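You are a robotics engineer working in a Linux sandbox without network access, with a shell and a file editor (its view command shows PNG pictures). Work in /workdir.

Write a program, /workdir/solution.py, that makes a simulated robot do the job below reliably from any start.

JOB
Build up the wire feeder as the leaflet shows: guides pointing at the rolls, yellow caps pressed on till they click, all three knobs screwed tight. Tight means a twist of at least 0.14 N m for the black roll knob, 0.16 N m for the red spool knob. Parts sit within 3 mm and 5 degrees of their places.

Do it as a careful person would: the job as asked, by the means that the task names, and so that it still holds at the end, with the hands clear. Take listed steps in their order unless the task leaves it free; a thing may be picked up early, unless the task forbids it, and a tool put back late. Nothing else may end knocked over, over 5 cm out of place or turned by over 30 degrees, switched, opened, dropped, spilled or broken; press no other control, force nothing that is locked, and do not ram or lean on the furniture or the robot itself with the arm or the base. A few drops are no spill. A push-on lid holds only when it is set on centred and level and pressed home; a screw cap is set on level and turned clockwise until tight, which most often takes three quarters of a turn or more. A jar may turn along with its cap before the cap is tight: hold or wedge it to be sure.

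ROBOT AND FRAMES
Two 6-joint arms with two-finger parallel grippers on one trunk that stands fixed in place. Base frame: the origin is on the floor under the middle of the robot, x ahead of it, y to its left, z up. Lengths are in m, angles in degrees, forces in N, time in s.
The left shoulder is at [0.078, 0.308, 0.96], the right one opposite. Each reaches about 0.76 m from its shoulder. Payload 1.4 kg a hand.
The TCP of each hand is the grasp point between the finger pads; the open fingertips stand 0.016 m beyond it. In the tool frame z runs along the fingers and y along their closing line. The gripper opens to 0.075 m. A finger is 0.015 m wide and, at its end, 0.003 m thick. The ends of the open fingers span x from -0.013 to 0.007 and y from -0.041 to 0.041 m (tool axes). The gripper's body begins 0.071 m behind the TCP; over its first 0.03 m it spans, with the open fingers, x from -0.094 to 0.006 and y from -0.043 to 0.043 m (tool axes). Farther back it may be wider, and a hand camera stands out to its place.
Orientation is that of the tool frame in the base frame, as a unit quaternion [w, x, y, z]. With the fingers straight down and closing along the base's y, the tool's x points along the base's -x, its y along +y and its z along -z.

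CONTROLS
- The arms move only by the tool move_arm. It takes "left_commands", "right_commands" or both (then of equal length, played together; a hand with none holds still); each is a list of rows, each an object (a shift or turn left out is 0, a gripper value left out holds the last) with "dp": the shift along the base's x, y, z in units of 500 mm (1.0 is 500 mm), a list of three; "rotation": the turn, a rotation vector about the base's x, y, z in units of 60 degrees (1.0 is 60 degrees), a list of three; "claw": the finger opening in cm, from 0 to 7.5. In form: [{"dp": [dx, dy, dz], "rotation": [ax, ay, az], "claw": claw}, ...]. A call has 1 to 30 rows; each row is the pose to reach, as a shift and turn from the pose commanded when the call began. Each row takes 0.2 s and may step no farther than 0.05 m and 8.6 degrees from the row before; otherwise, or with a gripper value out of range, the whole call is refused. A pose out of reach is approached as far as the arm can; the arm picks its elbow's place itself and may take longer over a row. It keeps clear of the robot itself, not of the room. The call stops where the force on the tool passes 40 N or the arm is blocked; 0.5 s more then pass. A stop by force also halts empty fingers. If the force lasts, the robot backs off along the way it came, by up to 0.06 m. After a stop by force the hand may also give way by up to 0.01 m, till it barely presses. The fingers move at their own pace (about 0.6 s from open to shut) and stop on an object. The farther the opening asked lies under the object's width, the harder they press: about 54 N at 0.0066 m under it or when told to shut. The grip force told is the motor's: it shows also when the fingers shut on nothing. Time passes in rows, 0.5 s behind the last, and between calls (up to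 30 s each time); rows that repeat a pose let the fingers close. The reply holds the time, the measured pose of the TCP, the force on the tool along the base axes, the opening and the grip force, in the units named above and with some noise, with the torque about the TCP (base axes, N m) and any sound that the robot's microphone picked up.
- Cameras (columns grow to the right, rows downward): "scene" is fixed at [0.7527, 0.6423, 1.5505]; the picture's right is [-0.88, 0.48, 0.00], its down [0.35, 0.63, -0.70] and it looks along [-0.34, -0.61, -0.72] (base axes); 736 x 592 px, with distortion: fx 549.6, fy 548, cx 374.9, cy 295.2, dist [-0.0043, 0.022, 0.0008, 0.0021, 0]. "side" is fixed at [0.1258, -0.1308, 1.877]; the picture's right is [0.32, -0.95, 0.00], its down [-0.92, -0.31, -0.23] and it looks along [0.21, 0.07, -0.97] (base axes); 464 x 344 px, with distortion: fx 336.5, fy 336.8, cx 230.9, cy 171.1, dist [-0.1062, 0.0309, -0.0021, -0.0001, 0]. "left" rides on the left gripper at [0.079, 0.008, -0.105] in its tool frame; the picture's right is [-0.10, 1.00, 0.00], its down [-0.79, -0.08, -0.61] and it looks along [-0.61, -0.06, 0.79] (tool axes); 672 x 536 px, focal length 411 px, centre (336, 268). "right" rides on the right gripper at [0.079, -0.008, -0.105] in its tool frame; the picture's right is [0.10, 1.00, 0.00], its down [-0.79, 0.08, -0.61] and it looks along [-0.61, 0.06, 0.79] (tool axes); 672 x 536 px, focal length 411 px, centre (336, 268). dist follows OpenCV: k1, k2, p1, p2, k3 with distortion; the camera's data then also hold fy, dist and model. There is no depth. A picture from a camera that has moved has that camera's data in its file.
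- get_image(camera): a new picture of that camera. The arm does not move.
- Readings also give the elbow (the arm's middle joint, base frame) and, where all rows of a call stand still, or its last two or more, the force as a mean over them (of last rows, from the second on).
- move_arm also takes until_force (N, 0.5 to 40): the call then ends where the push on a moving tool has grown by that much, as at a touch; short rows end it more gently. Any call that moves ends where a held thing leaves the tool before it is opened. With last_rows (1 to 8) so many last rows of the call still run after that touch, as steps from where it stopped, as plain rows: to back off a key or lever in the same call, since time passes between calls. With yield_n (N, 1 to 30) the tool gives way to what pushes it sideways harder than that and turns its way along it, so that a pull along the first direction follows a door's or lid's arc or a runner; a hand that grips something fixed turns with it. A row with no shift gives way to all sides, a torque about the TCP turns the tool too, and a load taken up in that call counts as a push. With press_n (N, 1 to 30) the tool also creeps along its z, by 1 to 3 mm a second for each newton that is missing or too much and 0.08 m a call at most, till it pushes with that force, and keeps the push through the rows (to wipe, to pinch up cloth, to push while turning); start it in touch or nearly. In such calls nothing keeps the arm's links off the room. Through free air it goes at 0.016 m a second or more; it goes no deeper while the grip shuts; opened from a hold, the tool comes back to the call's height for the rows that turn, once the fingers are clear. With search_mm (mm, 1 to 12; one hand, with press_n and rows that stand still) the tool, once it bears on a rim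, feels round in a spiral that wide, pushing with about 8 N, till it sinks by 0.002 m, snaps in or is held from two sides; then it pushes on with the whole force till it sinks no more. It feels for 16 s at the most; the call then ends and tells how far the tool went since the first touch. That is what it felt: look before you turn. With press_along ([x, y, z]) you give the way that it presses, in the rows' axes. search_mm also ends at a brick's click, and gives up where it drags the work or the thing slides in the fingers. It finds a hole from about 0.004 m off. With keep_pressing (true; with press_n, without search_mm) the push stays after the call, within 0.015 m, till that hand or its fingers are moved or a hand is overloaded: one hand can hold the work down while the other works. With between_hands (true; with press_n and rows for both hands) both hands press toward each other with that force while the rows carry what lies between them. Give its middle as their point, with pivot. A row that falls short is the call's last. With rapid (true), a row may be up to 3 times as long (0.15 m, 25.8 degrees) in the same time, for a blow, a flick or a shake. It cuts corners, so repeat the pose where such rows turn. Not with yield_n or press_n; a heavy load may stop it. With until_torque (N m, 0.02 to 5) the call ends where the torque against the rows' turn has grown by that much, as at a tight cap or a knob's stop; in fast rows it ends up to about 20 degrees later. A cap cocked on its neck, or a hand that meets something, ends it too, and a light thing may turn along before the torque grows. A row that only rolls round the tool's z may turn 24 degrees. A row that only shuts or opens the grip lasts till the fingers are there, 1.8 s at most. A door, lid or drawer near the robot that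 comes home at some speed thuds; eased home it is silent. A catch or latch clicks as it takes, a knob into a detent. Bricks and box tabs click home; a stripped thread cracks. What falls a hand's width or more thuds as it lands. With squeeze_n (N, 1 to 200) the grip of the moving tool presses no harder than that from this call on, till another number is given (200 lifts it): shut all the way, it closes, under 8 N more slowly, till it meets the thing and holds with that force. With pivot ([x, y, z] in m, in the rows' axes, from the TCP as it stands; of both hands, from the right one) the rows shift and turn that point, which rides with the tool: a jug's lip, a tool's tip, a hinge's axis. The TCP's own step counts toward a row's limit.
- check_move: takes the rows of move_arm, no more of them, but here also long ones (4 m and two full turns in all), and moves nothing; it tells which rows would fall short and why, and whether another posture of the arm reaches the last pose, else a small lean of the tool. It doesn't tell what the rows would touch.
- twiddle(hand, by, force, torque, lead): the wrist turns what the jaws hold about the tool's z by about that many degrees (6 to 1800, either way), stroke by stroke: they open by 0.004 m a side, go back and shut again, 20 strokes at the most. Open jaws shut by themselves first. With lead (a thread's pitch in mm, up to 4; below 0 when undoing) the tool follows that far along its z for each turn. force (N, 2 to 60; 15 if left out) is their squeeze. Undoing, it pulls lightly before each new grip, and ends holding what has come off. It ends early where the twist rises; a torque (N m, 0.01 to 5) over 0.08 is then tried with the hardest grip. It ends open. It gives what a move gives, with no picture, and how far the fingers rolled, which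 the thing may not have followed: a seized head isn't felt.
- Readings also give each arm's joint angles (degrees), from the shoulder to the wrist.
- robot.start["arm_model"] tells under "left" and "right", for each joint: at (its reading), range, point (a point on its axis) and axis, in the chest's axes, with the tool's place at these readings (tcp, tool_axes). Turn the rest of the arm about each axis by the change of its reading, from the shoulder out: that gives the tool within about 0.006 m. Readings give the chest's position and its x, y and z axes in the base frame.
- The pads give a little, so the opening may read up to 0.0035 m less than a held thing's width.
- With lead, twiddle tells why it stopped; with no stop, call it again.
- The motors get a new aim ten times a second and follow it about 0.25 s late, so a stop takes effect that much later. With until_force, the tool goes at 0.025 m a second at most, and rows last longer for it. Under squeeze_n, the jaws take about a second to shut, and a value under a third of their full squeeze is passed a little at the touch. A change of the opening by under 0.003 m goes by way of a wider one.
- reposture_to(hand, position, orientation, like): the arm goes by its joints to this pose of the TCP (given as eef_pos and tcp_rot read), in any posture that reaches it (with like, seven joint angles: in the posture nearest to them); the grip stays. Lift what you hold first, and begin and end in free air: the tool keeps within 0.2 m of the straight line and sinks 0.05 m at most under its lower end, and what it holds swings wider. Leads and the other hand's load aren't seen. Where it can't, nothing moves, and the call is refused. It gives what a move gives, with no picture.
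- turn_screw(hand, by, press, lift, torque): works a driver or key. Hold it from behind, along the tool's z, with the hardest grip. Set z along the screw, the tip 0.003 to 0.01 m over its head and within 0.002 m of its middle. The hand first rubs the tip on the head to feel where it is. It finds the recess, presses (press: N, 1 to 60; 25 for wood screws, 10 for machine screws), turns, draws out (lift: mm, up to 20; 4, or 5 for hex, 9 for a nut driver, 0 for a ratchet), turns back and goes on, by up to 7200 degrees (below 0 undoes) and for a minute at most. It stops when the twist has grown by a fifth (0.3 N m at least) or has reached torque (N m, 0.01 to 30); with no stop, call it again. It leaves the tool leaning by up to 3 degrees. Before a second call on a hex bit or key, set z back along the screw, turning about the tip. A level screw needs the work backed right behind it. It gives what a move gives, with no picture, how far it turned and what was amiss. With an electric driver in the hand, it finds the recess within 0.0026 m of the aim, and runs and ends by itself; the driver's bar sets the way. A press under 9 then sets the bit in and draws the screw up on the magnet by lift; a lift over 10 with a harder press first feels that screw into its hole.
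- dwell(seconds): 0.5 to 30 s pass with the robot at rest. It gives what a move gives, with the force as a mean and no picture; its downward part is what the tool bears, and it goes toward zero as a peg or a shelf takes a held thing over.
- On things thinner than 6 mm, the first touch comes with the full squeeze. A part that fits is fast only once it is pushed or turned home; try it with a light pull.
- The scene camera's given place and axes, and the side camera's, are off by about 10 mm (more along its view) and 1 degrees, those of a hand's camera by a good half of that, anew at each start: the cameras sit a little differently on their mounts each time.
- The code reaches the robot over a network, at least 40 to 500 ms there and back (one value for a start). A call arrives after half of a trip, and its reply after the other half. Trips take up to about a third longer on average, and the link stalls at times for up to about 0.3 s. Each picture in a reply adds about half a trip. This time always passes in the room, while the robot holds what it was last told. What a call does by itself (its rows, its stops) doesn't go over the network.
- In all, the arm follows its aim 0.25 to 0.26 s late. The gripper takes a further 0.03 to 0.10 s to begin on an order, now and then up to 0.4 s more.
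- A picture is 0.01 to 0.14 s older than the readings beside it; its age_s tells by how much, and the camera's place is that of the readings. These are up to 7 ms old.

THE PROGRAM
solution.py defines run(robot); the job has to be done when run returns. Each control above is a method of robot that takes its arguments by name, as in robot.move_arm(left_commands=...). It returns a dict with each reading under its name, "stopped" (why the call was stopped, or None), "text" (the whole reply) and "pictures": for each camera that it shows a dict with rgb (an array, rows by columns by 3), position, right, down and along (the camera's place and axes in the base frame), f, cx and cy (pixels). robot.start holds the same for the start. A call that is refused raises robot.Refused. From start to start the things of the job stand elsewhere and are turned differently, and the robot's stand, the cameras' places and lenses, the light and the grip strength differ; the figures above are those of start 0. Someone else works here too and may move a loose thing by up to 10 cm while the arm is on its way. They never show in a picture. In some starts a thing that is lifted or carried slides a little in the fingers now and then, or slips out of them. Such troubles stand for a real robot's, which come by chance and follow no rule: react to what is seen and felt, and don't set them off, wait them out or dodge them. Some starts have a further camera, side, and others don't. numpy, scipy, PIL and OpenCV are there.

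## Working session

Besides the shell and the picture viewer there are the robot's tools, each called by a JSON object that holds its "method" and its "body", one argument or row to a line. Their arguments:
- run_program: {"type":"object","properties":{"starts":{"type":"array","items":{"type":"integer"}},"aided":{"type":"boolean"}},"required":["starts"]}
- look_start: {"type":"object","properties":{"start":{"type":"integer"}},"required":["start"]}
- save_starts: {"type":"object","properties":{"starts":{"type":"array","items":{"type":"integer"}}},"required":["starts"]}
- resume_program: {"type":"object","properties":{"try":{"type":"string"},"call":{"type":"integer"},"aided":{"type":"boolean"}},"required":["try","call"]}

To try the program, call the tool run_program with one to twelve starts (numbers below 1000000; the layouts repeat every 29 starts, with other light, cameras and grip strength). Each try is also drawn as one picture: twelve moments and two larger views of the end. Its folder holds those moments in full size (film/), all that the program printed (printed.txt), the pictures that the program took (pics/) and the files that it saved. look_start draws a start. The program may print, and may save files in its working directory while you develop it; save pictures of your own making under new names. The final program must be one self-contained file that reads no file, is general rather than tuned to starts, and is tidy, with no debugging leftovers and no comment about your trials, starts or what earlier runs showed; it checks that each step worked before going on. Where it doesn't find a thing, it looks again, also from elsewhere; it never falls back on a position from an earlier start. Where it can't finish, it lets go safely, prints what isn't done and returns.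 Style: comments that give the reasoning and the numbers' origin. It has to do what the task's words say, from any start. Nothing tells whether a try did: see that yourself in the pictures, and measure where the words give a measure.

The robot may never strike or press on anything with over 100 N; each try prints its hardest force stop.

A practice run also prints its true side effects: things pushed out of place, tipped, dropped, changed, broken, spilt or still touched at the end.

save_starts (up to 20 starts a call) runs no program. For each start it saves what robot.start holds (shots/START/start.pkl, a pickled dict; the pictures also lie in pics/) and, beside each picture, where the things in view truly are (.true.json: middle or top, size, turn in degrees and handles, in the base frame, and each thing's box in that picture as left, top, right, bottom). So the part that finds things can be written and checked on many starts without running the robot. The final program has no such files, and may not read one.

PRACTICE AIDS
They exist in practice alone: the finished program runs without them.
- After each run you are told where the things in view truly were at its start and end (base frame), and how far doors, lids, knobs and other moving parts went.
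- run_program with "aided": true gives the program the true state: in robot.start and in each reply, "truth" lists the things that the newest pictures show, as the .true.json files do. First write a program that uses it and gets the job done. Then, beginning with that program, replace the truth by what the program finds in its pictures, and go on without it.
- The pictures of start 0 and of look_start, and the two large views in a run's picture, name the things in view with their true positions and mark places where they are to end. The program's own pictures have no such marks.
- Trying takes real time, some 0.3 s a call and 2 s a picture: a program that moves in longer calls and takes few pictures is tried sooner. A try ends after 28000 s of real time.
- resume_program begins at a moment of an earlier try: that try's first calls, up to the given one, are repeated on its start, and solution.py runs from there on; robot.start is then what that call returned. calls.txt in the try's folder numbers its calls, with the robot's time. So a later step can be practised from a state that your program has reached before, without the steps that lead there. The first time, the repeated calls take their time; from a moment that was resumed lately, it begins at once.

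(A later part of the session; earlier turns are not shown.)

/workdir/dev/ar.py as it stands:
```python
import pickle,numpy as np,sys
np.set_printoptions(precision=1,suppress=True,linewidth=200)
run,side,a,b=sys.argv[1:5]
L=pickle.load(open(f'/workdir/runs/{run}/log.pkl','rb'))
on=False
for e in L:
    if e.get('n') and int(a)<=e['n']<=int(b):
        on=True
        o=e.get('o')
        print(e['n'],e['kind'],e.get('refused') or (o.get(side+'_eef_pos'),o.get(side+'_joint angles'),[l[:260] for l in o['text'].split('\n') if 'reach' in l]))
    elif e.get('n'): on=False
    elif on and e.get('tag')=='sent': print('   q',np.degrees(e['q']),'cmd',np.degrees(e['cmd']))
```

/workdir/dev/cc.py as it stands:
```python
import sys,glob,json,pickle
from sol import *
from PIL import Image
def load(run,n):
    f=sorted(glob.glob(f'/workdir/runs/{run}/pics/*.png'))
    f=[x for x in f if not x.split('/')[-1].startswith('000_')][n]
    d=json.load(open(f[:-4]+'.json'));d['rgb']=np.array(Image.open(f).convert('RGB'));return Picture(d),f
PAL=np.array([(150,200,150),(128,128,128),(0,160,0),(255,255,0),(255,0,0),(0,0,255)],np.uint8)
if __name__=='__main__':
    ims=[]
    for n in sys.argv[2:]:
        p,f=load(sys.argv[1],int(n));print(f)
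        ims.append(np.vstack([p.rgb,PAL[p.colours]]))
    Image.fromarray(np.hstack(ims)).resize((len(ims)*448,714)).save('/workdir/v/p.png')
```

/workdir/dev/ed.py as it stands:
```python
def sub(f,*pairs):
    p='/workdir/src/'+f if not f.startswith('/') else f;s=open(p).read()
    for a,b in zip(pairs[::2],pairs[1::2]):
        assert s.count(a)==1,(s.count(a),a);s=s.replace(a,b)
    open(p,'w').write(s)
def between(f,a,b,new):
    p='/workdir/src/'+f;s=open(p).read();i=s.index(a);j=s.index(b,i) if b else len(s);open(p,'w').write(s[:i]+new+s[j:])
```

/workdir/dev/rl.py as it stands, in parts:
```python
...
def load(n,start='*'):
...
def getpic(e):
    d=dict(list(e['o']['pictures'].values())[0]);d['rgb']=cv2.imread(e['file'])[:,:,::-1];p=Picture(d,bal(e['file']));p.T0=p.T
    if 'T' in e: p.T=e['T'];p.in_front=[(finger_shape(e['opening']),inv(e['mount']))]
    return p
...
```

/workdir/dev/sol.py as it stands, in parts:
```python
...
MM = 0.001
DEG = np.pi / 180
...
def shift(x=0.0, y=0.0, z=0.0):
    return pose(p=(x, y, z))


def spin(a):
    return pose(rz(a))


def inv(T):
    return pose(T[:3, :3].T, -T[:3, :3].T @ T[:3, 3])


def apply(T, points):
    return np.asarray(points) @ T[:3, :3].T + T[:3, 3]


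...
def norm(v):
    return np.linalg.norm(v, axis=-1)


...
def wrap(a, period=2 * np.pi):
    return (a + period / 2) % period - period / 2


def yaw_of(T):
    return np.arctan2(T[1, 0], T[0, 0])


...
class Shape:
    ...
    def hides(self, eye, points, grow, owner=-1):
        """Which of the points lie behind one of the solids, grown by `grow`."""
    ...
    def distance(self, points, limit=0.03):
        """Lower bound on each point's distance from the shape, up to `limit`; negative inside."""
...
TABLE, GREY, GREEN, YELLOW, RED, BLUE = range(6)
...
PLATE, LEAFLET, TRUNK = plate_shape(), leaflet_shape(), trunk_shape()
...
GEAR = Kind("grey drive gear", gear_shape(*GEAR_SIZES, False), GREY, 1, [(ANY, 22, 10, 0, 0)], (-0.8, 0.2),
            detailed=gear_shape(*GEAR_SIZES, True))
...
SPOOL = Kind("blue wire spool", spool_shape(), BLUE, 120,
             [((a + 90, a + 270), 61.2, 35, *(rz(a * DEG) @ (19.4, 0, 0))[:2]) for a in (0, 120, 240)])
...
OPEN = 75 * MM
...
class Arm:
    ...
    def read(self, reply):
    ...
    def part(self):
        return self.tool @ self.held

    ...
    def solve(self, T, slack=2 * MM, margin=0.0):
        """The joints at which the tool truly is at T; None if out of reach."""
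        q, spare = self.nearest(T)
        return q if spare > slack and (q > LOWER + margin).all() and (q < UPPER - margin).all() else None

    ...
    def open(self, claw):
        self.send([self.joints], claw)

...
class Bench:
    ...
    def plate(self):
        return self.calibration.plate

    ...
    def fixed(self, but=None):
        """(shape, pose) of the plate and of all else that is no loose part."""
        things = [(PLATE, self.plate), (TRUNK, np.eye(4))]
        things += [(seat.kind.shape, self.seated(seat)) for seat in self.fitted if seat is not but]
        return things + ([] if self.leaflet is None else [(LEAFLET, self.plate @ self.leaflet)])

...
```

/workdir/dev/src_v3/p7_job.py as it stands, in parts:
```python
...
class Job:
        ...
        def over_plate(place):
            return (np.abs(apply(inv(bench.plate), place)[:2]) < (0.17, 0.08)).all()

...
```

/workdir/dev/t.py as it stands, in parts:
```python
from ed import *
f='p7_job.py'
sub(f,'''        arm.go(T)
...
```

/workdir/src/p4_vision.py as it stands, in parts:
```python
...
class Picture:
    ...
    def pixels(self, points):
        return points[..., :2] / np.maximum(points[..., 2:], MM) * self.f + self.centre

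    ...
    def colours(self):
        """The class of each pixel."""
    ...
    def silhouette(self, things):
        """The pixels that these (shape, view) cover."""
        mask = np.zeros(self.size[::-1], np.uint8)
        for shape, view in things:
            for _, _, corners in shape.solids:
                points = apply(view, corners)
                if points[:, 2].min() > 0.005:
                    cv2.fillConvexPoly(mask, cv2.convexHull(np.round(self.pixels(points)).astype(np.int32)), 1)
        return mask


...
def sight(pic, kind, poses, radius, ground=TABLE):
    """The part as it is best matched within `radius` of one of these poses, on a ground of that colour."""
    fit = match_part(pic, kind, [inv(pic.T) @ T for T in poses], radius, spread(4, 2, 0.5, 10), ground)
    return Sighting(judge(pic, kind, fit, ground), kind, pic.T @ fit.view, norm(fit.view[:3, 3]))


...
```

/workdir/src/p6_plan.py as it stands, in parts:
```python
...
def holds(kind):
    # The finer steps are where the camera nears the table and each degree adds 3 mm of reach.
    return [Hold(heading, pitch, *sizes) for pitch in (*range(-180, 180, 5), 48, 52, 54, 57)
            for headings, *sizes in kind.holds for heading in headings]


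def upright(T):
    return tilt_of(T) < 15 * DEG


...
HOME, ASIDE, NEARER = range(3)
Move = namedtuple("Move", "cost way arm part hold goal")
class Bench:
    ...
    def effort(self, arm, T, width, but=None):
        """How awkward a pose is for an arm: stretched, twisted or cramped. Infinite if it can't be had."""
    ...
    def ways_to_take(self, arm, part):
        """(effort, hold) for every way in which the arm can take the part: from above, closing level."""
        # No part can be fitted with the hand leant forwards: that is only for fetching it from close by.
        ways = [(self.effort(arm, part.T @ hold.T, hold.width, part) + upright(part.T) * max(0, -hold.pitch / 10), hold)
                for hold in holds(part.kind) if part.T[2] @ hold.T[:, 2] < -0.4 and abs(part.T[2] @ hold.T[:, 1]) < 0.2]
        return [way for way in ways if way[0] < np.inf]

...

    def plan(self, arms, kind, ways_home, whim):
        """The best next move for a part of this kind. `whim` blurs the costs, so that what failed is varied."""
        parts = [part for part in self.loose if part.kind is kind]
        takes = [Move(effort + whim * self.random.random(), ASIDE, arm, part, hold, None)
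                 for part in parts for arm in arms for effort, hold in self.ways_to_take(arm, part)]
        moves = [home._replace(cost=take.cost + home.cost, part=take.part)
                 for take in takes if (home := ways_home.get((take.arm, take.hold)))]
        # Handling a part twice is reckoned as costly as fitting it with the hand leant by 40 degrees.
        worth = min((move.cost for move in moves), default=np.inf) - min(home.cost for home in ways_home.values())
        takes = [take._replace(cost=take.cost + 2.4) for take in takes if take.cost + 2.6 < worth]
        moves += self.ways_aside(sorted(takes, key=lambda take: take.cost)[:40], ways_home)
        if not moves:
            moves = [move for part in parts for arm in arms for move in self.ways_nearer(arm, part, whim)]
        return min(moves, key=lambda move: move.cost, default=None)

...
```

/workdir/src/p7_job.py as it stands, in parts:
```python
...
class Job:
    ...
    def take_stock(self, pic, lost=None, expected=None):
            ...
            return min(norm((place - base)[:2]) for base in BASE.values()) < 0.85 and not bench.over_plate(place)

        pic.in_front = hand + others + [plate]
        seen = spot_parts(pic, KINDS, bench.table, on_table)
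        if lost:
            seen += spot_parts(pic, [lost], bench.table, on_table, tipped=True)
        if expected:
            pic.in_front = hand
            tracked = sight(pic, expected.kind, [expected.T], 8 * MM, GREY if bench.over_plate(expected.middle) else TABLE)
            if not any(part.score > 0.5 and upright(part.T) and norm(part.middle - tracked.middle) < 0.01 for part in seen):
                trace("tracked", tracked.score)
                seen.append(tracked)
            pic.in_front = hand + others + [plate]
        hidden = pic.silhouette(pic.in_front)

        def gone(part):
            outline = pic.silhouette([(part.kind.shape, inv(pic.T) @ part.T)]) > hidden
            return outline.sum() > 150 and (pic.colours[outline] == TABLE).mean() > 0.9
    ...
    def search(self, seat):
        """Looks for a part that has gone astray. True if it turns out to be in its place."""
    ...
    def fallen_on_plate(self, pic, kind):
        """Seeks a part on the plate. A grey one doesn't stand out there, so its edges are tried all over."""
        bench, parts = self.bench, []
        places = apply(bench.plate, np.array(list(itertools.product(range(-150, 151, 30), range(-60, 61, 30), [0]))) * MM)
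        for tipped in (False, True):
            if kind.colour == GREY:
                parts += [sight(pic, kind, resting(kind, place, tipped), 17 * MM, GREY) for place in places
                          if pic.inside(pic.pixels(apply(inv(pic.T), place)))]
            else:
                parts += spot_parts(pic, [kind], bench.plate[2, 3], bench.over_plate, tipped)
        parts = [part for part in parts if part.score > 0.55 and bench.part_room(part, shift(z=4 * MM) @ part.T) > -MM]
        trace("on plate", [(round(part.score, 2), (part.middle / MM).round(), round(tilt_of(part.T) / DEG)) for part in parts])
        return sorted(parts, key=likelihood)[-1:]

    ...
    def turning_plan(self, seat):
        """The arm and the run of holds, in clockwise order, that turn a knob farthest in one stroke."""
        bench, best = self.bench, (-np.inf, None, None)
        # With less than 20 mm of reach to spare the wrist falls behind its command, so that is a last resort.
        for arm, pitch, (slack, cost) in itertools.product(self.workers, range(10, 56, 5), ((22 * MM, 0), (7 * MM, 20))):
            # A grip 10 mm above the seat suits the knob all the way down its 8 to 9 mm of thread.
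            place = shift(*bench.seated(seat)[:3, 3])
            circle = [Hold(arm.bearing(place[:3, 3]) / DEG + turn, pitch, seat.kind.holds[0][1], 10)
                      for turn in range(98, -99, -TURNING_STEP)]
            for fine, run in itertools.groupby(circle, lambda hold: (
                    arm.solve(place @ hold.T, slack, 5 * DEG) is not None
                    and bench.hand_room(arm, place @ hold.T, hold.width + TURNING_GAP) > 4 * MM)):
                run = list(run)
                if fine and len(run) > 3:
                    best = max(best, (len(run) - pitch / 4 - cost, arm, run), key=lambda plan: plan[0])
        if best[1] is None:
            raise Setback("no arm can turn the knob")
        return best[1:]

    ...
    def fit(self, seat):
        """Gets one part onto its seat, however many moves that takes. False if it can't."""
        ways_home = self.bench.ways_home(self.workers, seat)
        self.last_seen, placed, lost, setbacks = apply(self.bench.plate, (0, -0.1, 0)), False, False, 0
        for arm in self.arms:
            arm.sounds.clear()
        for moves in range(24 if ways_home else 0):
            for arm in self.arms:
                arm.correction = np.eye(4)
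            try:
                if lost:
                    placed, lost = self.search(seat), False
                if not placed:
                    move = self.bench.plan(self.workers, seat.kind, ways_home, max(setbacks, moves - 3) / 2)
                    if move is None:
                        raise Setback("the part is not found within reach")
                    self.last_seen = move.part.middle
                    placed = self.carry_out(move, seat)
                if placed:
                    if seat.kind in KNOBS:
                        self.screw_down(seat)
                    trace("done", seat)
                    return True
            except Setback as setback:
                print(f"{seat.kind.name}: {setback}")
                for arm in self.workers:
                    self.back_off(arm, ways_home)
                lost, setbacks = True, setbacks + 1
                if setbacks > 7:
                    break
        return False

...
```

```bash
cd /workdir/dev; python - <<'E'
from ed import *
sub('p7_job.py','''            tracked = sight(pic, expected.kind, [expected.T], 8 * MM, GREY if bench.over_plate(expected.middle) else TABLE)
''','''            # From afar, the spool's spokes can be mistaken.
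            poses = [expected.T @ spin(turn * DEG) for turn in range(0, SPOOL.period if expected.kind is SPOOL else 1, 10)]
            tracked = sight(pic, expected.kind, poses, 8 * MM, GREY if bench.over_plate(expected.middle) else TABLE)
''',
'''        # With less than 20 mm of reach to spare the wrist falls behind its command, so that is a last resort.
        for arm, pitch, (slack, cost) in itertools.product(self.workers, range(10, 56, 5), ((22 * MM, 0), (7 * MM, 20))):
''','''        # The rolled wrist falls behind its command within 20 mm of full reach or 20 degrees of the end of
        # its pitch, so those postures are a last resort.
        grades = (22 * MM, np.array([5, 5, 5, 20, 5, 5]) * DEG, 0), (7 * MM, 5 * DEG, 20)
        for arm, pitch, (slack, margin, cost) in itertools.product(self.workers, range(10, 56, 5), grades):
''','arm.solve(place @ hold.T, slack, 5 * DEG)','arm.solve(place @ hold.T, slack, margin)')
E
python build.py; python - <<'E'
from rl import *
from cc import PAL
L,P=load(23,44);e=P[51];p=getpic(e)
T=[x['P'] for q in P[:51] for x in q['notes'] if x['tag']=='seen' and x['part']==GEAR.name and abs(x['P'][1,3]-.011)<.01][-1]
print(sight(p,GEAR,[T],8*MM).score,np.bincount(p.colours.ravel()))
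p.in_front.append((PLATE,inv(p.T)@e['plate']));print(sight(p,GEAR,[T],8*MM).score)
o=p.silhouette([(GEAR.shape,inv(p.T)@T)])>p.silhouette(p.in_front);print(o.sum(),(p.colours[o]==TABLE).mean())
cv2.imwrite('/workdir/v/p.png',cv2.resize(np.hstack([p.rgb,PAL[p.colours]])[:,:,::-1],None,fx=.5,fy=.5))
# spool heading, close-up, all runs
import re
for d in sorted(glob.glob('/workdir/runs/02[23]_*')):
    n,st=d.split('/')[-1].split('_start');L,P=load(n,st);txt=open(d+'/out.txt').read()
    k=int(re.search(r'p(\d+) move blue',txt)[1])+1;e=P[k];p=getpic(e)
    T=[x['P'] for q in P[:k] for x in q['notes'] if x['tag']=='seen' and x['part']==SPOOL.name][-1]
    tr=[t for t in L[0]['o']['truth'] if t['name']==SPOOL.name][0]['yaw'];out=[]
    for off in (0,33):
        s=sight(p,SPOOL,[T@spin((a+off)*DEG) for a in range(0,120,10)],8*MM);out+=[round(s.score,2),round(wrap(yaw_of(s.T)/DEG-tr,120))]
    print(st,round(wrap(yaw_of(T)/DEG-tr,120)),*out,end=' | ')
E
```

```text
0.0 [ 51143 304481      6    214    836   3512]
0.0
11198 0.026076085015181282
16 1 0.85 1 0.85 1 | 18 0 0.9 0 0.89 0 | 19 6 0.09 6 0.09 7 | 21 0 0.86 0 0.86 0 | 24 3 0.08 -38 0.1 29 | 25 0 0.13 4 0.12 -55 | 26 -1 0.9 -1 0.9 -1 | 30 0 0.83 0 0.83 0 | 32 -1 0.88 -1 0.88 -1 | 34 0 0.88 0 0.88 0 | 39 7 0.84 0 0.84 0 | 42 -5 0.18 -4 0.22 3 | 116 0 0.1 6 0.1 7 | 35 -7 0.11 -58 0.1 60 | 36 0 0.85 -1 0.85 -1 | 37 53 0.9 0 0.9 0 | 38 1 0.86 0 0.86 0 | 40 0 0.88 0 0.88 0 | 41 0 0.88 0 0.88 0 | 43 0 0.9 0 0.9 0 | 44 0 0.9 0 0.91 0 | 53 6 0.21 7 0.2 26 | 63 0 0.88 0 0.88 0 | 68 0 0.89 0 0.88 0 | 
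```

View /workdir/v/p.png

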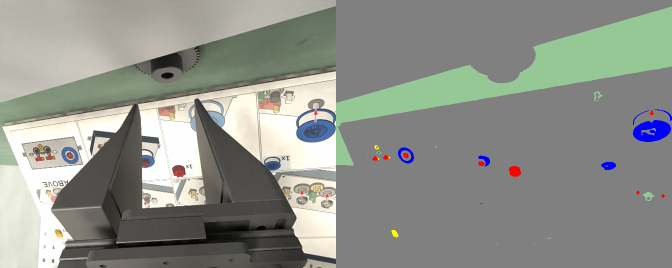

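```bash
cd /workdir/dev; cat op.py; cat e7.py; grep -n "in_front" ../src/p7_job.py
```

```text
from plantest import *
import re
for k in KINDS: print(k.name,[(round(tilt_of(R)/DEG),round(np.arctan2(-R[2,1],-R[2,0])/DEG)) for R in falls(k)])
for st in(1,3,5,8):
    L,P=load(21,st);job=setup(st);b=job.bench;b.loose=[];cnt=0
    for l in open(rdir(21,st)+'/out.txt'):
        if m:=re.match(r'DROP (.*) \(',l): kind=K[m[1]];cnt=0
        if m:=re.search(r' done (.*) \(',l): b.fitted.append([s for s in b.missing if s.kind.name==m[1]][0])
        if (m:=re.match(r'\d+s c\d+ p(\d+) on plate',l)) and cnt<4:
            cnt+=1;e=P[int(m[1])];p=getpic(e);job.calibration.plate=e['plate'];arm=job.arms[e['side']=='right'];job.align(arm,p);t=time.time()
            r=job.fallen_on_plate(p,kind);tr=[(x['centre'],x['tilt'],bool(p.inside(p.pixels(apply(inv(p.T),x['centre']))))) for x in e['o']['truth'] if x['name']==kind.name and x['centre'][2]>.78]
            print(st,m[1],kind.name,tr,[(round(float(x.score),2),x.middle.round(3).tolist(),round(tilt_of(x.T)/DEG)) for x in r],f'{time.time()-t:.0f}s',flush=True)
_LAY={0: [0.393, -0.484], 1: [0.566, -0.518], 2: [0.52, -0.366], 3: [0.597, -0.363], 4: [0.481, -0.227], 5: [0.652, -0.179], 6: [0.534, -0.101], 7: [0.411, -0.428], 8: [0.564, -0.281], 9: [0.566, -0.457], 10: [0.655, 0.213], 11: [0.334, -0.034], 12: [0.601, -0.477], 13: [0.36, -0.297], 14: [0.417, -0.125], 15: [0.369, -0.046], 16: [0.369, -0.214], 17: [0.493, -0.314], 18: [0.564, -0.527], 19: [0.394, -0.25], 20: [0.436, -0.357], 21: [0.593, -0.241], 22: [0.576, -0.173], 23: [0.429, -0.401], 24: [0.423, -0.321], 25: [0.443, -0.44], 26: [0.564, -0.352], 27: [0.391, -0.418], 28: [0.448, 0.163]}
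def _layout(r):
    p=[t for t in r.start['truth'] if t['name']=='brass pinion']
    return min(_LAY,key=lambda i:norm(np.array(_LAY[i])-p[0]['centre'][:2])) if p else -1
_lu=Job.line_up;_bd=Job.build;_dropped=set()
def line_up(self,arm,seat,goal):
    if G.get('drop') and seat not in _dropped:
        _dropped.add(seat);b=self.bench;rg=G['drop']
        for _ in range(500):
            T=goal.copy();T[:3,3]=apply(b.plate,(rg.uniform(-.15,.15),rg.uniform(-.06,.06),.002));H=shift(z=rg.uniform(.02,.05))@T@inv(arm.held)
            if b.part_room(Sighting(1,seat.kind,shift(z=.012)@T,0),shift(z=.012)@T)>.009 and b.part_room(Sighting(1,seat.kind,T,0),T)>0.001 and b.effort(arm,H,arm.opening)<5: break
        self.travel(arm,arm.towards(H));arm.open(arm.opening+.01);arm.go(shift(z=.04)@arm.tool);arm.shut();arm.look();t=_true(seat.kind,T[:3,3]);print('DROP',seat.kind.name,t and (t['centre'],t['tilt']));self.check_grip(arm)
    return _lu(self,arm,seat,goal)
def build(self):
    n=_layout(self.robot)
    if n not in _DROP: return _bd(self)
    G['drop']=np.random.default_rng(n)
    for i in _DROP[n]:
        if self.fit(SEATS[i]): self.bench.fitted.append(SEATS[i])
        else: print('FAILED',SEATS[i].kind.name)
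Job.line_up=line_up;Job.build=build
_DROP={1:(0,3,4,6),3:(1,4,10,12),5:(4,6,2,0),8:(4,6,10,8)}
135:        hand = pic.in_front[:1]
140:        pic.in_front = hand + others + [plate]
145:            pic.in_front = hand
152:            pic.in_front = hand + others + [plate]
153:        hidden = pic.silhouette(pic.in_front)
198:        pic.in_front[1:] = [(shape, inv(pic.T) @ T) for shape, T in self.bench.fixed(seat)[1:]]
205:        inside = pic.silhouette([(kind.shape, fit.view)]) > pic.silhouette(pic.in_front[:1])
297:        pic.in_front[1:] = [(shape, inv(pic.T) @ T) for shape, T in things]
```

```bash
cd /workdir/dev; python - <<'E'
from ed import *
sub('p7_job.py','''        bench, parts = self.bench, []
''','''        bench, parts = self.bench, []
        pic.in_front[1:] = [(shape, inv(pic.T) @ T) for shape, T in bench.fixed()[1:]]
''','''            pic.in_front = hand
''','''            lies_on_plate = bench.over_plate(expected.middle)
            behind_plate = PLATE.hides(inv(plate[1])[:3, 3], apply(inv(bench.plate), [expected.T[:3, 3]]), 0)[0]
            pic.in_front = hand + ([plate] if behind_plate and not lies_on_plate else [])
''','GREY if bench.over_plate(expected.middle) else TABLE','GREY if lies_on_plate else TABLE')
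sub('p4_vision.py','''                if points[:, 2].min() > 0.005:
                    cv2.fillConvexPoly(mask, cv2.convexHull(np.round(self.pixels(points)).astype(np.int32)), 1)
''','''                ahead, behind = points[points[:, 2] > 0.01], points[points[:, 2] <= 0.01, None]
                if len(ahead):      # a solid is cut off 10 mm before the camera
                    cuts = ahead + (behind - ahead) * (ahead[:, 2:] - 0.01) / (ahead - behind)[..., 2:]
                    uv = self.pixels(np.vstack([ahead, *cuts]))
                    cv2.fillConvexPoly(mask, cv2.convexHull(np.round(uv).astype(np.int32)), 1)
''')
E
python build.py; python ar.py 023_start68 left 545 550 | cut -c1-260; python - <<'E'
from rl import *
import time
L,P=load(23,44);e=P[51];p=getpic(e)
T=[x['P'] for q in P[:51] for x in q['notes'] if x['tag']=='seen' and x['part']==GEAR.name and abs(x['P'][1,3]-.011)<.01][-1]
p.in_front.append((PLATE,inv(p.T)@e['plate']));s=sight(p,GEAR,[T],8*MM);print(s.score,s.middle*1e3,PLATE.hides(inv(p.in_front[1][1])[:3,3],apply(inv(e['plate']),[T[:3,3]]),0))
t=time.time();p.silhouette(p.in_front+[(TRUNK,inv(p.T))]);print(time.time()-t)
E
```

```text
545 reposture_to ([0.4186, 0.3173, 0.8587], [-5.0, 26.5, 0.0, 98.8, 58.2, 100.2, 91.5], [])
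546 move_arm ([0.216, 0.4905, 0.8957], [-47.3, 30.0, 0.0, 95.6, 79.4, 98.3, 12.7], [])
547 move_arm ([0.1119, 0.4643, 0.8215], [-61.3, 32.5, 0.0, 118.4, 61.9, 97.5, -15.4], ["left hand out of reach, approached as far as the arm can: row 10 (row 10: the arm would meet the robot's body; short by 0.008 m and 0.0 degrees)"])
548 reposture_to ([0.1119, 0.4648, 0.8213], [-61.3, 32.5, 0.0, 118.4, 61.8, 97.6, -15.4], [])
   q [ 61.3  32.5  28.4 -28.2   7.6 -15.4] cmd [ 61.3  32.5  28.4 -28.1   7.5 -15.4]
549 reposture_to ([0.1119, 0.4648, 0.8213], [-61.3, 32.5, 0.0, 118.4, 61.8, 97.6, -15.4], [])
550 move_arm ([0.1088, 0.4626, 0.8139], [-61.5, 32.9, 0.0, 119.9, 59.6, 97.7, -16.2], ["left hand out of reach, approached as far as the arm can: row 11 (row 11: the arm would meet the robot's body; short by 0.008 m and 0.0 degrees)"])
0.7534131276485777 [633.68  11.65 749.71] [ True]
0.0010030269622802734
```

```bash
cd /workdir/dev; python - <<'E'
from ed import *
between('p6_plan.py','''        # No part can be fitted with the hand leant forwards''','''        return [way for way in ways''',
'''        def effort(hold):
            T = part.T @ hold.T
            # On their way down, the robot keeps the fingers off its beam as if they were wide open.
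            passing = TRUNK.distance(apply(shift(z=0.07) @ T, [(0, -OPEN / 2, 0), (0, OPEN / 2, 0)]), 0.06).min()
            # No part can be fitted with the hand leant forwards: that is only for fetching it from close by.
            return self.effort(arm, T, hold.width, part) + 5 * np.exp(-passing / 0.01) + upright(part.T) * max(0, -hold.pitch / 10)

        ways = [(effort(hold), hold) for hold in holds(part.kind)
                if part.T[2] @ hold.T[:, 2] < -0.4 and abs(part.T[2] @ hold.T[:, 1]) < 0.2]
''')
between('p6_plan.py','''    def plan(self''','''                 for part in parts for arm in arms for effort''',
'''    def plan(self, arms, kind, ways_home, tried):
        """The best next move for a part of this kind. The more moves were `tried`, the more it differs from them."""
        def staleness(arm, part, hold):
            return sum(0.5 + (old.hold.heading == hold.heading) for old in tried
                       if old.way != NEARER and old.arm is arm and norm(old.part.middle - part.middle) < 0.015)

        parts, whim = [part for part in self.loose if part.kind is kind], max(0, len(tried) - 1) / 2
        takes = [Move(effort + staleness(arm, part, hold) + whim * self.random.random(), ASIDE, arm, part, hold, None)
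''')
sub('p7_job.py','''        for moves in range(24 if ways_home else 0):
''','''        while ways_home and len(tried) < 24 and setbacks < 10:
''','''max(setbacks, moves - 3) / 2)''','tried)',
'''                    self.last_seen = move.part.middle
''','''                    self.last_seen = move.part.middle
                    tried.append(move)
''','''                if setbacks > 7:
                    break
''','','''        self.last_seen, placed, lost, setbacks = apply(self.bench.plate, (0, -0.1, 0)), False, False, 0
''','''        self.last_seen = apply(self.bench.plate, (0, -0.1, 0))
        placed, lost, tried, setbacks = False, False, [], 0
''')
E
python build.py; grep -n "plan(" plantest.py; grep -n -E "!!|peck|rim|seat$|move red spool|shake" ../runs/023_start53/out.txt | awk -F: '$1>480' | cut -c1-175 | tail -42
```

```text
16:            m=W and b.plan(job.arms,seat.kind,W,0)
22:            try:a,r=job.turning_plan(seat);s+=f'[{a.side[0]}{r[0].pitch}:{7*len(r)-7}]'
517:2095s c1014 p127 peck [-0.4 -0.4 2.4 0.3 0.1 0.2] F [-0.7 -0.4 -0.2] tz 0.00 lead [0.0 0.0 0.0 -0.0 0.0 -0.0] true z61 y-16 t1 [0.0 0.0]
518:2097s c1015 p127 peck [-0.7 2.2 1.7 0.4 -0.7 0.7] F [-3.5 -2.5 3.5] tz -0.06 lead [0.1 2.6 -0.0 -0.0 -0.0 0.0] true z61 y-15 t1 [-2.3 2.2]
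521:2097s c1016 p128 rim 1.73 [-1.8 -1.8 1.7]
522:2100s c1017 p128 peck [0.9 -0.3 0.4 0.8 0.2 -0.8] F [-2.2 -1.4 2.6] tz 0.00 lead [-0.1 2.3 0.0 0.1 0.3 0.0] true z61 y-16 t1 [0.0 0.0]
523:2103s c1018 p128 peck [1.2 -0.6 0.3 0.7 0.1 -0.0] F [-3.5 -1.5 3.6] tz -0.06 lead [0.0 2.3 -0.0 0.2 -0.0 -0.0] true z61 y-16 t1 [0.2 0.0]
524:2105s c1019 p128 peck [0.9 0.2 0.3 0.8 -0.0 0.2] F [-3.0 -2.0 3.2] tz -0.02 lead [-0.0 2.3 0.0 0.3 -0.1 -0.0] true z61 y-16 t1 [-0.4 -0.5]
525:2108s c1020 p128 peck [1.2 -1.9 0.2 0.7 0.4 -0.4] F [-3.9 -1.5 3.7] tz 0.00 lead [0.0 2.3 -0.0 0.3 0.2 -0.0] true z61 y-16 t1 [0.3 -0.9]
526:2110s c1021 p128 peck [1.2 0.3 0.3 0.7 0.0 0.4] F [-3.9 -1.1 3.0] tz -0.02 lead [-0.0 2.3 0.0 0.3 -0.0 0.0] true z61 y-16 t1 [-0.2 -0.4]
527:2113s c1022 p128 peck [1.0 0.7 0.1 0.8 -0.2 0.2] F [-4.8 -2.5 2.8] tz -0.02 lead [0.0 2.3 0.0 0.1 -0.2 -0.0] true z61 y-15 t1 [-0.0 0.8]
528:2116s c1023 p128 peck [1.6 -0.5 0.1 0.7 0.2 -0.3] F [-3.2 -1.2 3.6] tz 0.00 lead [-0.0 2.3 0.0 0.3 0.0 0.0] true z61 y-16 t1 [0.7 -0.6]
532:2120s c1026 p129 !! move_arm stopped in row 8 (right hand): the force on the tool passed its limit at 40 N (the readings are from after the None 
533:2121s c1027 p129 peck [-1.1 0.5 2.4 0.7 -0.2 0.1] F [-0.8 -1.0 -0.1] tz 0.01 lead [0.0 0.0 0.0 -0.0 -0.0 0.0] true z61 y-15 t1 [0.0 0.0]
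534:2123s c1028 p129 !! move_arm stopped in row 8 (right hand): the force on the tool passed its limit at 40 N (the readings are from after the None 
535:2124s c1029 p129 peck [-1.3 3.5 2.8 0.6 -0.7 0.6] F [-0.5 -1.4 -0.8] tz 0.02 lead [0.0 0.0 -0.0 -0.0 0.0 -0.0] true z61 y-14 t1 [-2.3 2.2]
538:2124s c1030 p130 rim 2.76 [-2.8 -3.0 2.8]
539:2127s c1031 p130 peck [1.4 -1.4 -0.5 1.2 0.6 -1.4] F [-4.3 -1.6 3.2] tz -0.02 lead [-0.0 2.2 -0.0 0.4 0.4 0.0] true z61 y-16 t2 [0.0 0.0]
540:2129s c1032 p130 peck [1.2 0.0 -0.8 1.2 0.1 0.4] F [-4.6 -1.9 1.6] tz 0.00 lead [0.1 2.2 -0.0 0.3 -0.2 -0.0] true z61 y-15 t2 [-0.2 0.2]
541:2132s c1033 p130 peck [1.2 1.6 -0.7 1.2 -0.1 0.3] F [-2.0 -1.0 3.6] tz -0.02 lead [-0.0 2.3 -0.0 0.1 -0.2 0.0] true z61 y-15 t2 [0.5 0.6]
542:2134s c1034 p130 !! move_arm stopped in row 9 (right hand): the force on the tool passed its limit at 40 N (the readings are from after the None 
543:2135s c1035 p130 peck [1.1 -2.1 -0.1 1.3 0.5 -0.7] F [-0.8 -0.6 0.7] tz -0.04 lead [0.0 0.0 -0.0 -0.0 0.0 -0.0] true z61 y-16 t2 [0.2 -0.0]
544:2137s c1036 p130 peck [1.1 0.3 -0.6 1.2 -0.1 0.6] F [-2.4 -1.6 3.3] tz -0.01 lead [0.0 2.1 -0.0 0.7 -0.1 0.0] true z61 y-15 t2 [-1.3 -0.3]
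545:2140s c1037 p130 peck [1.1 1.0 -0.7 1.3 0.0 0.0] F [-3.4 -2.7 1.9] tz 0.01 lead [-0.1 2.2 0.0 0.2 0.1 -0.0] true z61 y-15 t2 [0.1 0.2]
546:2143s c1038 p130 peck [-2.5 -0.2 -0.9 2.1 0.2 -0.3] F [-3.9 -2.1 3.1] tz 0.00 lead [0.0 2.4 -0.0 -0.2 0.1 0.0] true z60 y-15 t2 [-1.5 -0.3]
547:2146s c1039 p130 shake [-1.7 -0.8 -0.9 1.9 0.1 0.0] F [-2.1 -0.7 6.6] tz -0.05 lead [0.1 2.6 1.6 2.4 -0.4 -0.0] true z60 y-15 t2
551:2151s c1042 p131 peck [-0.8 -0.6 1.4 0.3 -0.0 0.2] F [-3.8 -2.0 3.7] tz -0.01 lead [0.1 2.7 -0.1 -0.1 -0.1 -0.1] true z61 y-15 t1 [0.0 0.0]
552:2154s c1043 p131 peck [-0.0 2.8 1.6 0.1 -0.9 0.8] F [-6.5 -3.1 3.4] tz -0.02 lead [0.0 2.4 0.1 0.0 -0.1 0.0] true z61 y-14 t1 [-2.3 2.2]
555:2154s c1044 p132 rim 1.70 [-1.7 -1.8 1.7]
556:2156s c1045 p132 peck [-0.4 0.1 -0.0 0.9 0.1 -0.9] F [-4.7 -2.2 3.0] tz -0.01 lead [-0.1 2.4 -0.0 -0.1 0.2 -0.0] true z61 y-15 t1 [0.0 0.0]
557:2159s c1046 p132 peck [-0.1 0.8 -0.1 0.8 -0.0 0.2] F [-4.2 -1.5 3.7] tz -0.03 lead [0.0 2.4 0.0 -0.1 -0.2 -0.0] true z61 y-15 t1 [0.2 0.3]
558:2162s c1047 p132 peck [0.3 -1.6 0.2 0.7 0.4 -0.5] F [-5.1 -1.8 3.5] tz 0.00 lead [0.0 2.4 0.0 -0.0 0.1 0.0] true z61 y-15 t1 [0.7 -0.6]
559:2164s c1048 p132 peck [0.8 -1.7 0.5 0.6 0.2 0.1] F [-2.3 -0.8 3.6] tz 0.00 lead [0.1 2.3 -0.0 0.3 0.0 0.0] true z61 y-15 t1 [-0.2 -0.6]
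560:2167s c1049 p132 peck [4.0 0.9 -1.0 -0.1 -0.1 0.5] F [-0.7 -0.8 1.7] tz 0.01 lead [-0.1 2.2 0.0 0.2 -0.1 0.0] true z59 y-15 t0 [3.0 1.0]
561:2170s c1050 p132 shake [4.3 1.7 -3.6 -0.0 -0.2 0.0] F [-0.5 0.2 5.6] tz -0.04 lead [-0.0 2.4 1.6 2.6 -0.5 -0.0] true z57 y-15 t0
562:2173s c1051 p132 peck [-3.3 1.0 -0.1 1.5 0.0 -0.3] F [-2.7 -1.1 3.2] tz -0.03 lead [-0.0 2.5 -0.0 -0.3 0.1 -0.0] true z61 y-15 t1 [-2.0 -0.3]
563:2175s c1052 p132 peck [-0.6 1.4 -0.0 0.7 0.0 0.0] F [-1.5 -1.3 3.3] tz 0.02 lead [-0.0 2.5 -0.3 0.1 0.0 0.0] true z61 y-15 t1 [-0.5 0.7]
564:red spool knob: the part does not find its seat
566:2205s c1061 p133 move red spool knob right 2.76 H 35 35.00 [412.6 -15.3 750.8] [571.5 9.0 829.0]
578:2238s c1078 p136 peck [0.1 0.4 -2.1 0.9 -0.3 0.0] F [0.0 0.8 4.7] tz -0.07 lead [-0.0 2.2 -0.1 0.2 0.0 0.0] true z57 y-45 t0 [0.0 0.0]
579:2240s c1079 p136 peck [-0.0 -0.2 -2.0 1.0 -0.3 -0.0] F [-3.2 -2.1 3.2] tz -0.02 lead [0.1 2.2 0.0 0.2 0.6 -0.0] true z57 y-45 t0 [-2.3 2.2]
580:2243s c1080 p136 peck [-1.7 4.4 1.0 1.2 -1.4 0.7] F [-8.3 -4.7 3.7] tz -0.02 lead [-0.0 2.6 0.1 -0.2 -0.2 0.0] true z61 y-45 t1 [-2.3 2.2]
583:2243s c1081 p137 rim 1.10 [-0.2 0.3 1.1]
584:2246s c1082 p137 peck [-0.1 -0.3 -3.5 0.1 -0.3 -0.7] F [-5.6 -3.0 1.6] tz -0.03 lead [0.0 2.3 -0.4 0.4 0.0 -0.0] true z57 y-45 t0 [0.0 0.0]
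```

```bash
cd /workdir; ls; ls dev src runs | head -150; wc -l src/*
```

```text
dev
pics
runs
shots
solution.py
src
start0
v
dev:
D.pkl
LF.pkl
PL.pkl
X0.pkl
ar.py
ba0.pkl
ba0.py
ba1.pkl
ba1.py
ba2.pkl
ba2.py
bias.py
build.py
calls.py
cc.py
dims.py
dist.py
e1.py
e2.py
e3.py
e4.py
e5.py
e6.py
e7.py
e_common.py
ed.py
edge0.py
fing.py
fing2.py
fr.py
fr2.py
fr3.py
fs.pkl
fs.py
g1.pkl
g1.py
g2.py
g3.py
g4.py
geo.py
harness.py
k2.pkl
kfit.py
kfit2.py
kfit3.py
kin0.py
logs.py
lu.py
mont.py
o1.txt
o2.txt
op.py
parts0.py
parts1.pkl
parts1.py
pics.py
pk.py
plantest.py
plates.pkl
plot.py
rl.py
sol.py
sol_old.py
src_v1
src_v2
src_v3
src_v4
sync.py
t.py
t2.py
t3.py
tg.py
tp.py
tq.py
truth.py
views.py
views15.pkl
wb.pkl
wb.py
wb2.py
wb3.py
wb4.py
wb5.py

runs:
003_start1
004_start0
005_start0
005_start29
006_start0
007_start58
008_start58
009_start58
010_start58
011_start0
012_start0
013_start0
013_start1
013_start12
013_start4
014_start0
014_start29
014_start58
014_start87
015_start1
015_start11
015_start6
015_start9
016_start14
016_start17
016_start22
016_start9
017_start10
017_start11
017_start14
017_start15
017_start17
017_start2
017_start20
017_start22
017_start27
017_start4
017_start6
017_start9
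018_start0
018_start10
018_start11
018_start9
019_start10
019_start11
019_start13
019_start15
019_start17
019_start2
019_start20
019_start22
019_start23
019_start27
019_start4
019_start7
020_start0
020_start10
021_start1
021_start10
021_start13
021_start2
021_start20
021_start23
021_start27
    14 src/p0_head.py
   153 src/p1_geometry.py
   107 src/p2_shapes.py
   160 src/p3_models.py
   324 src/p4_vision.py
   348 src/p5_arm.py
   277 src/p6_plan.py
   698 src/p7_job.py
  2081 total
```

```bash
cd /workdir; grep -n "def \|^class " src/p7_job.py; cat dev/plantest.py
```

```text
12:class Job:
13:    def __init__(self, robot):
23:    def travel(self, arm, goal, claw=None):
46:    def park(self, arm):
51:    def settle(arm, T, tolerance, any_height=False):
64:    def reach_down(self, arm, T):
76:    def sweep(arm, turn=0.0):
82:    def find_feeder(self):
84:        def pictures():
108:    def calibrate(self, arm):
131:    def take_stock(self, pic, lost=None, expected=None):
137:        def on_table(place):
157:        def gone(part):
172:    def survey(self, arm):
178:    def views_of(self, target, count, arms=None):
180:        def cost(arm, q, eye, hindrances):
196:    def on_seat(self, arm, pic, seat):
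213:    def is_placed(self, part, seat):
221:    def clicked(self):
224:    def search(self, seat):
249:    def fallen_on_plate(self, pic, kind):
264:    def inspect_guides(self):
280:    def check_load(self, arm):
297:    def align(self, arm, pic):
309:    def widest_opening(self, arm, T, width, but=None):
314:    def look_closely(self, arm, part):
337:    def pick(self, arm, part, hold):
359:    def lift(self, arm):
361:        def caught(rise):
374:    def check_width(arm, hold):
380:    def check_grip(arm):
384:    def let_go(self, arm):
393:    def set_down(self, arm, goal):
401:    def rake(self, move):
423:    def line_up(self, arm, seat, goal):
425:        def peck(aim, stray=(0, 0)):
431:        def depth(aim):
466:    def hover(self, arm, seat, goal):
486:    def slide_home(self, arm, seat, goal):
502:    def press_cap(self, arm, goal):
510:    def start_thread(self, arm, goal):
520:    def turning_plan(self, seat):
541:    def screw_down(self, seat):
579:    def tighten(self, arm, place, hold, torque):
591:    def carry_out(self, move, seat):
613:    def back_off(self, arm, ways_home):
626:    def fit(self, seat):
658:    def get_ready(self):
673:    def build(self):
684:    def work(self):
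697:def run(robot):
from rl import *; from truth import things
import time,sys
PL=pickle.load(open('PL.pkl','rb'));LF=pickle.load(open('LF.pkl','rb'));K={k.name:k for k in KINDS}
def setup(i,back=0):
    st=pickle.load(open(f'../shots/{i}/start.pkl','rb'));job=Job(type('R',(),dict(start=st)));b=job.bench;c=job.calibration;job.workers=job.arms
    Ts=[PL[i,c] for c in('scene','side') if (i,c) in PL];xy=np.mean([T[:2,3] for T in Ts],0)
    c.x[:4]=(*xy,.782,-np.pi/4) if i==10 else (*np.round(xy/.05)*.05,.782,-np.pi/2);c.x[4]=c.x[52]=-back;c.unpack();b.leaflet=LF[i]
    b.loose=[Sighting(1,K[t['name']],pose(rz((t['yaw']+180*('outlet' in t['name']))*DEG),t['centre'][:2]+[.74])@shift(y=.0115*('arm' in t['name'])),.3) for t in things(i) if t['name'] in K];b.table_top=[p.middle for p in b.loose]
    return job
if __name__=='__main__':
  for i in map(int,sys.argv[2:]):
    job=setup(i,float(sys.argv[1])*MM);b=job.bench;o=[];t=time.time()
    for seat in SEATS:
        s='';W=b.ways_home(job.arms,seat)
        for k in range(5):
            m=W and b.plan(job.arms,seat.kind,W,0)
            if not m:s+='NONE:'+seat.kind.name+'*'*(not W);break
            s+=f'{m.arm.side[0]}'+(f'{m.hold.pitch}' if m.way!=NEARER else f'RAKE{180-tilt_of(m.hold)/DEG:.0f}/{norm((m.goal-m.part.T)[:3,3])*1e3:.0f}/{(norm((apply(m.hold,FINGERTIP)-BASE[m.arm.side])[:2])-norm((m.part.middle-BASE[m.arm.side])[:2]))*1e3:.0f}');b.loose.remove(m.part)
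            if m.way==HOME:s+=f'({m.cost:.1f})'*int(m.cost>3.5);break
            s+='>';b.loose.append(Sighting(1,seat.kind,m.goal,.3))
        if seat.kind in KNOBS:
            try:a,r=job.turning_plan(seat);s+=f'[{a.side[0]}{r[0].pitch}:{7*len(r)-7}]'
            except Setback:s+='[NOTURN]'
        b.fitted.append(seat);o.append(s)
    print(i,*o,f'{time.time()-t:.0f}s',flush=True)
```

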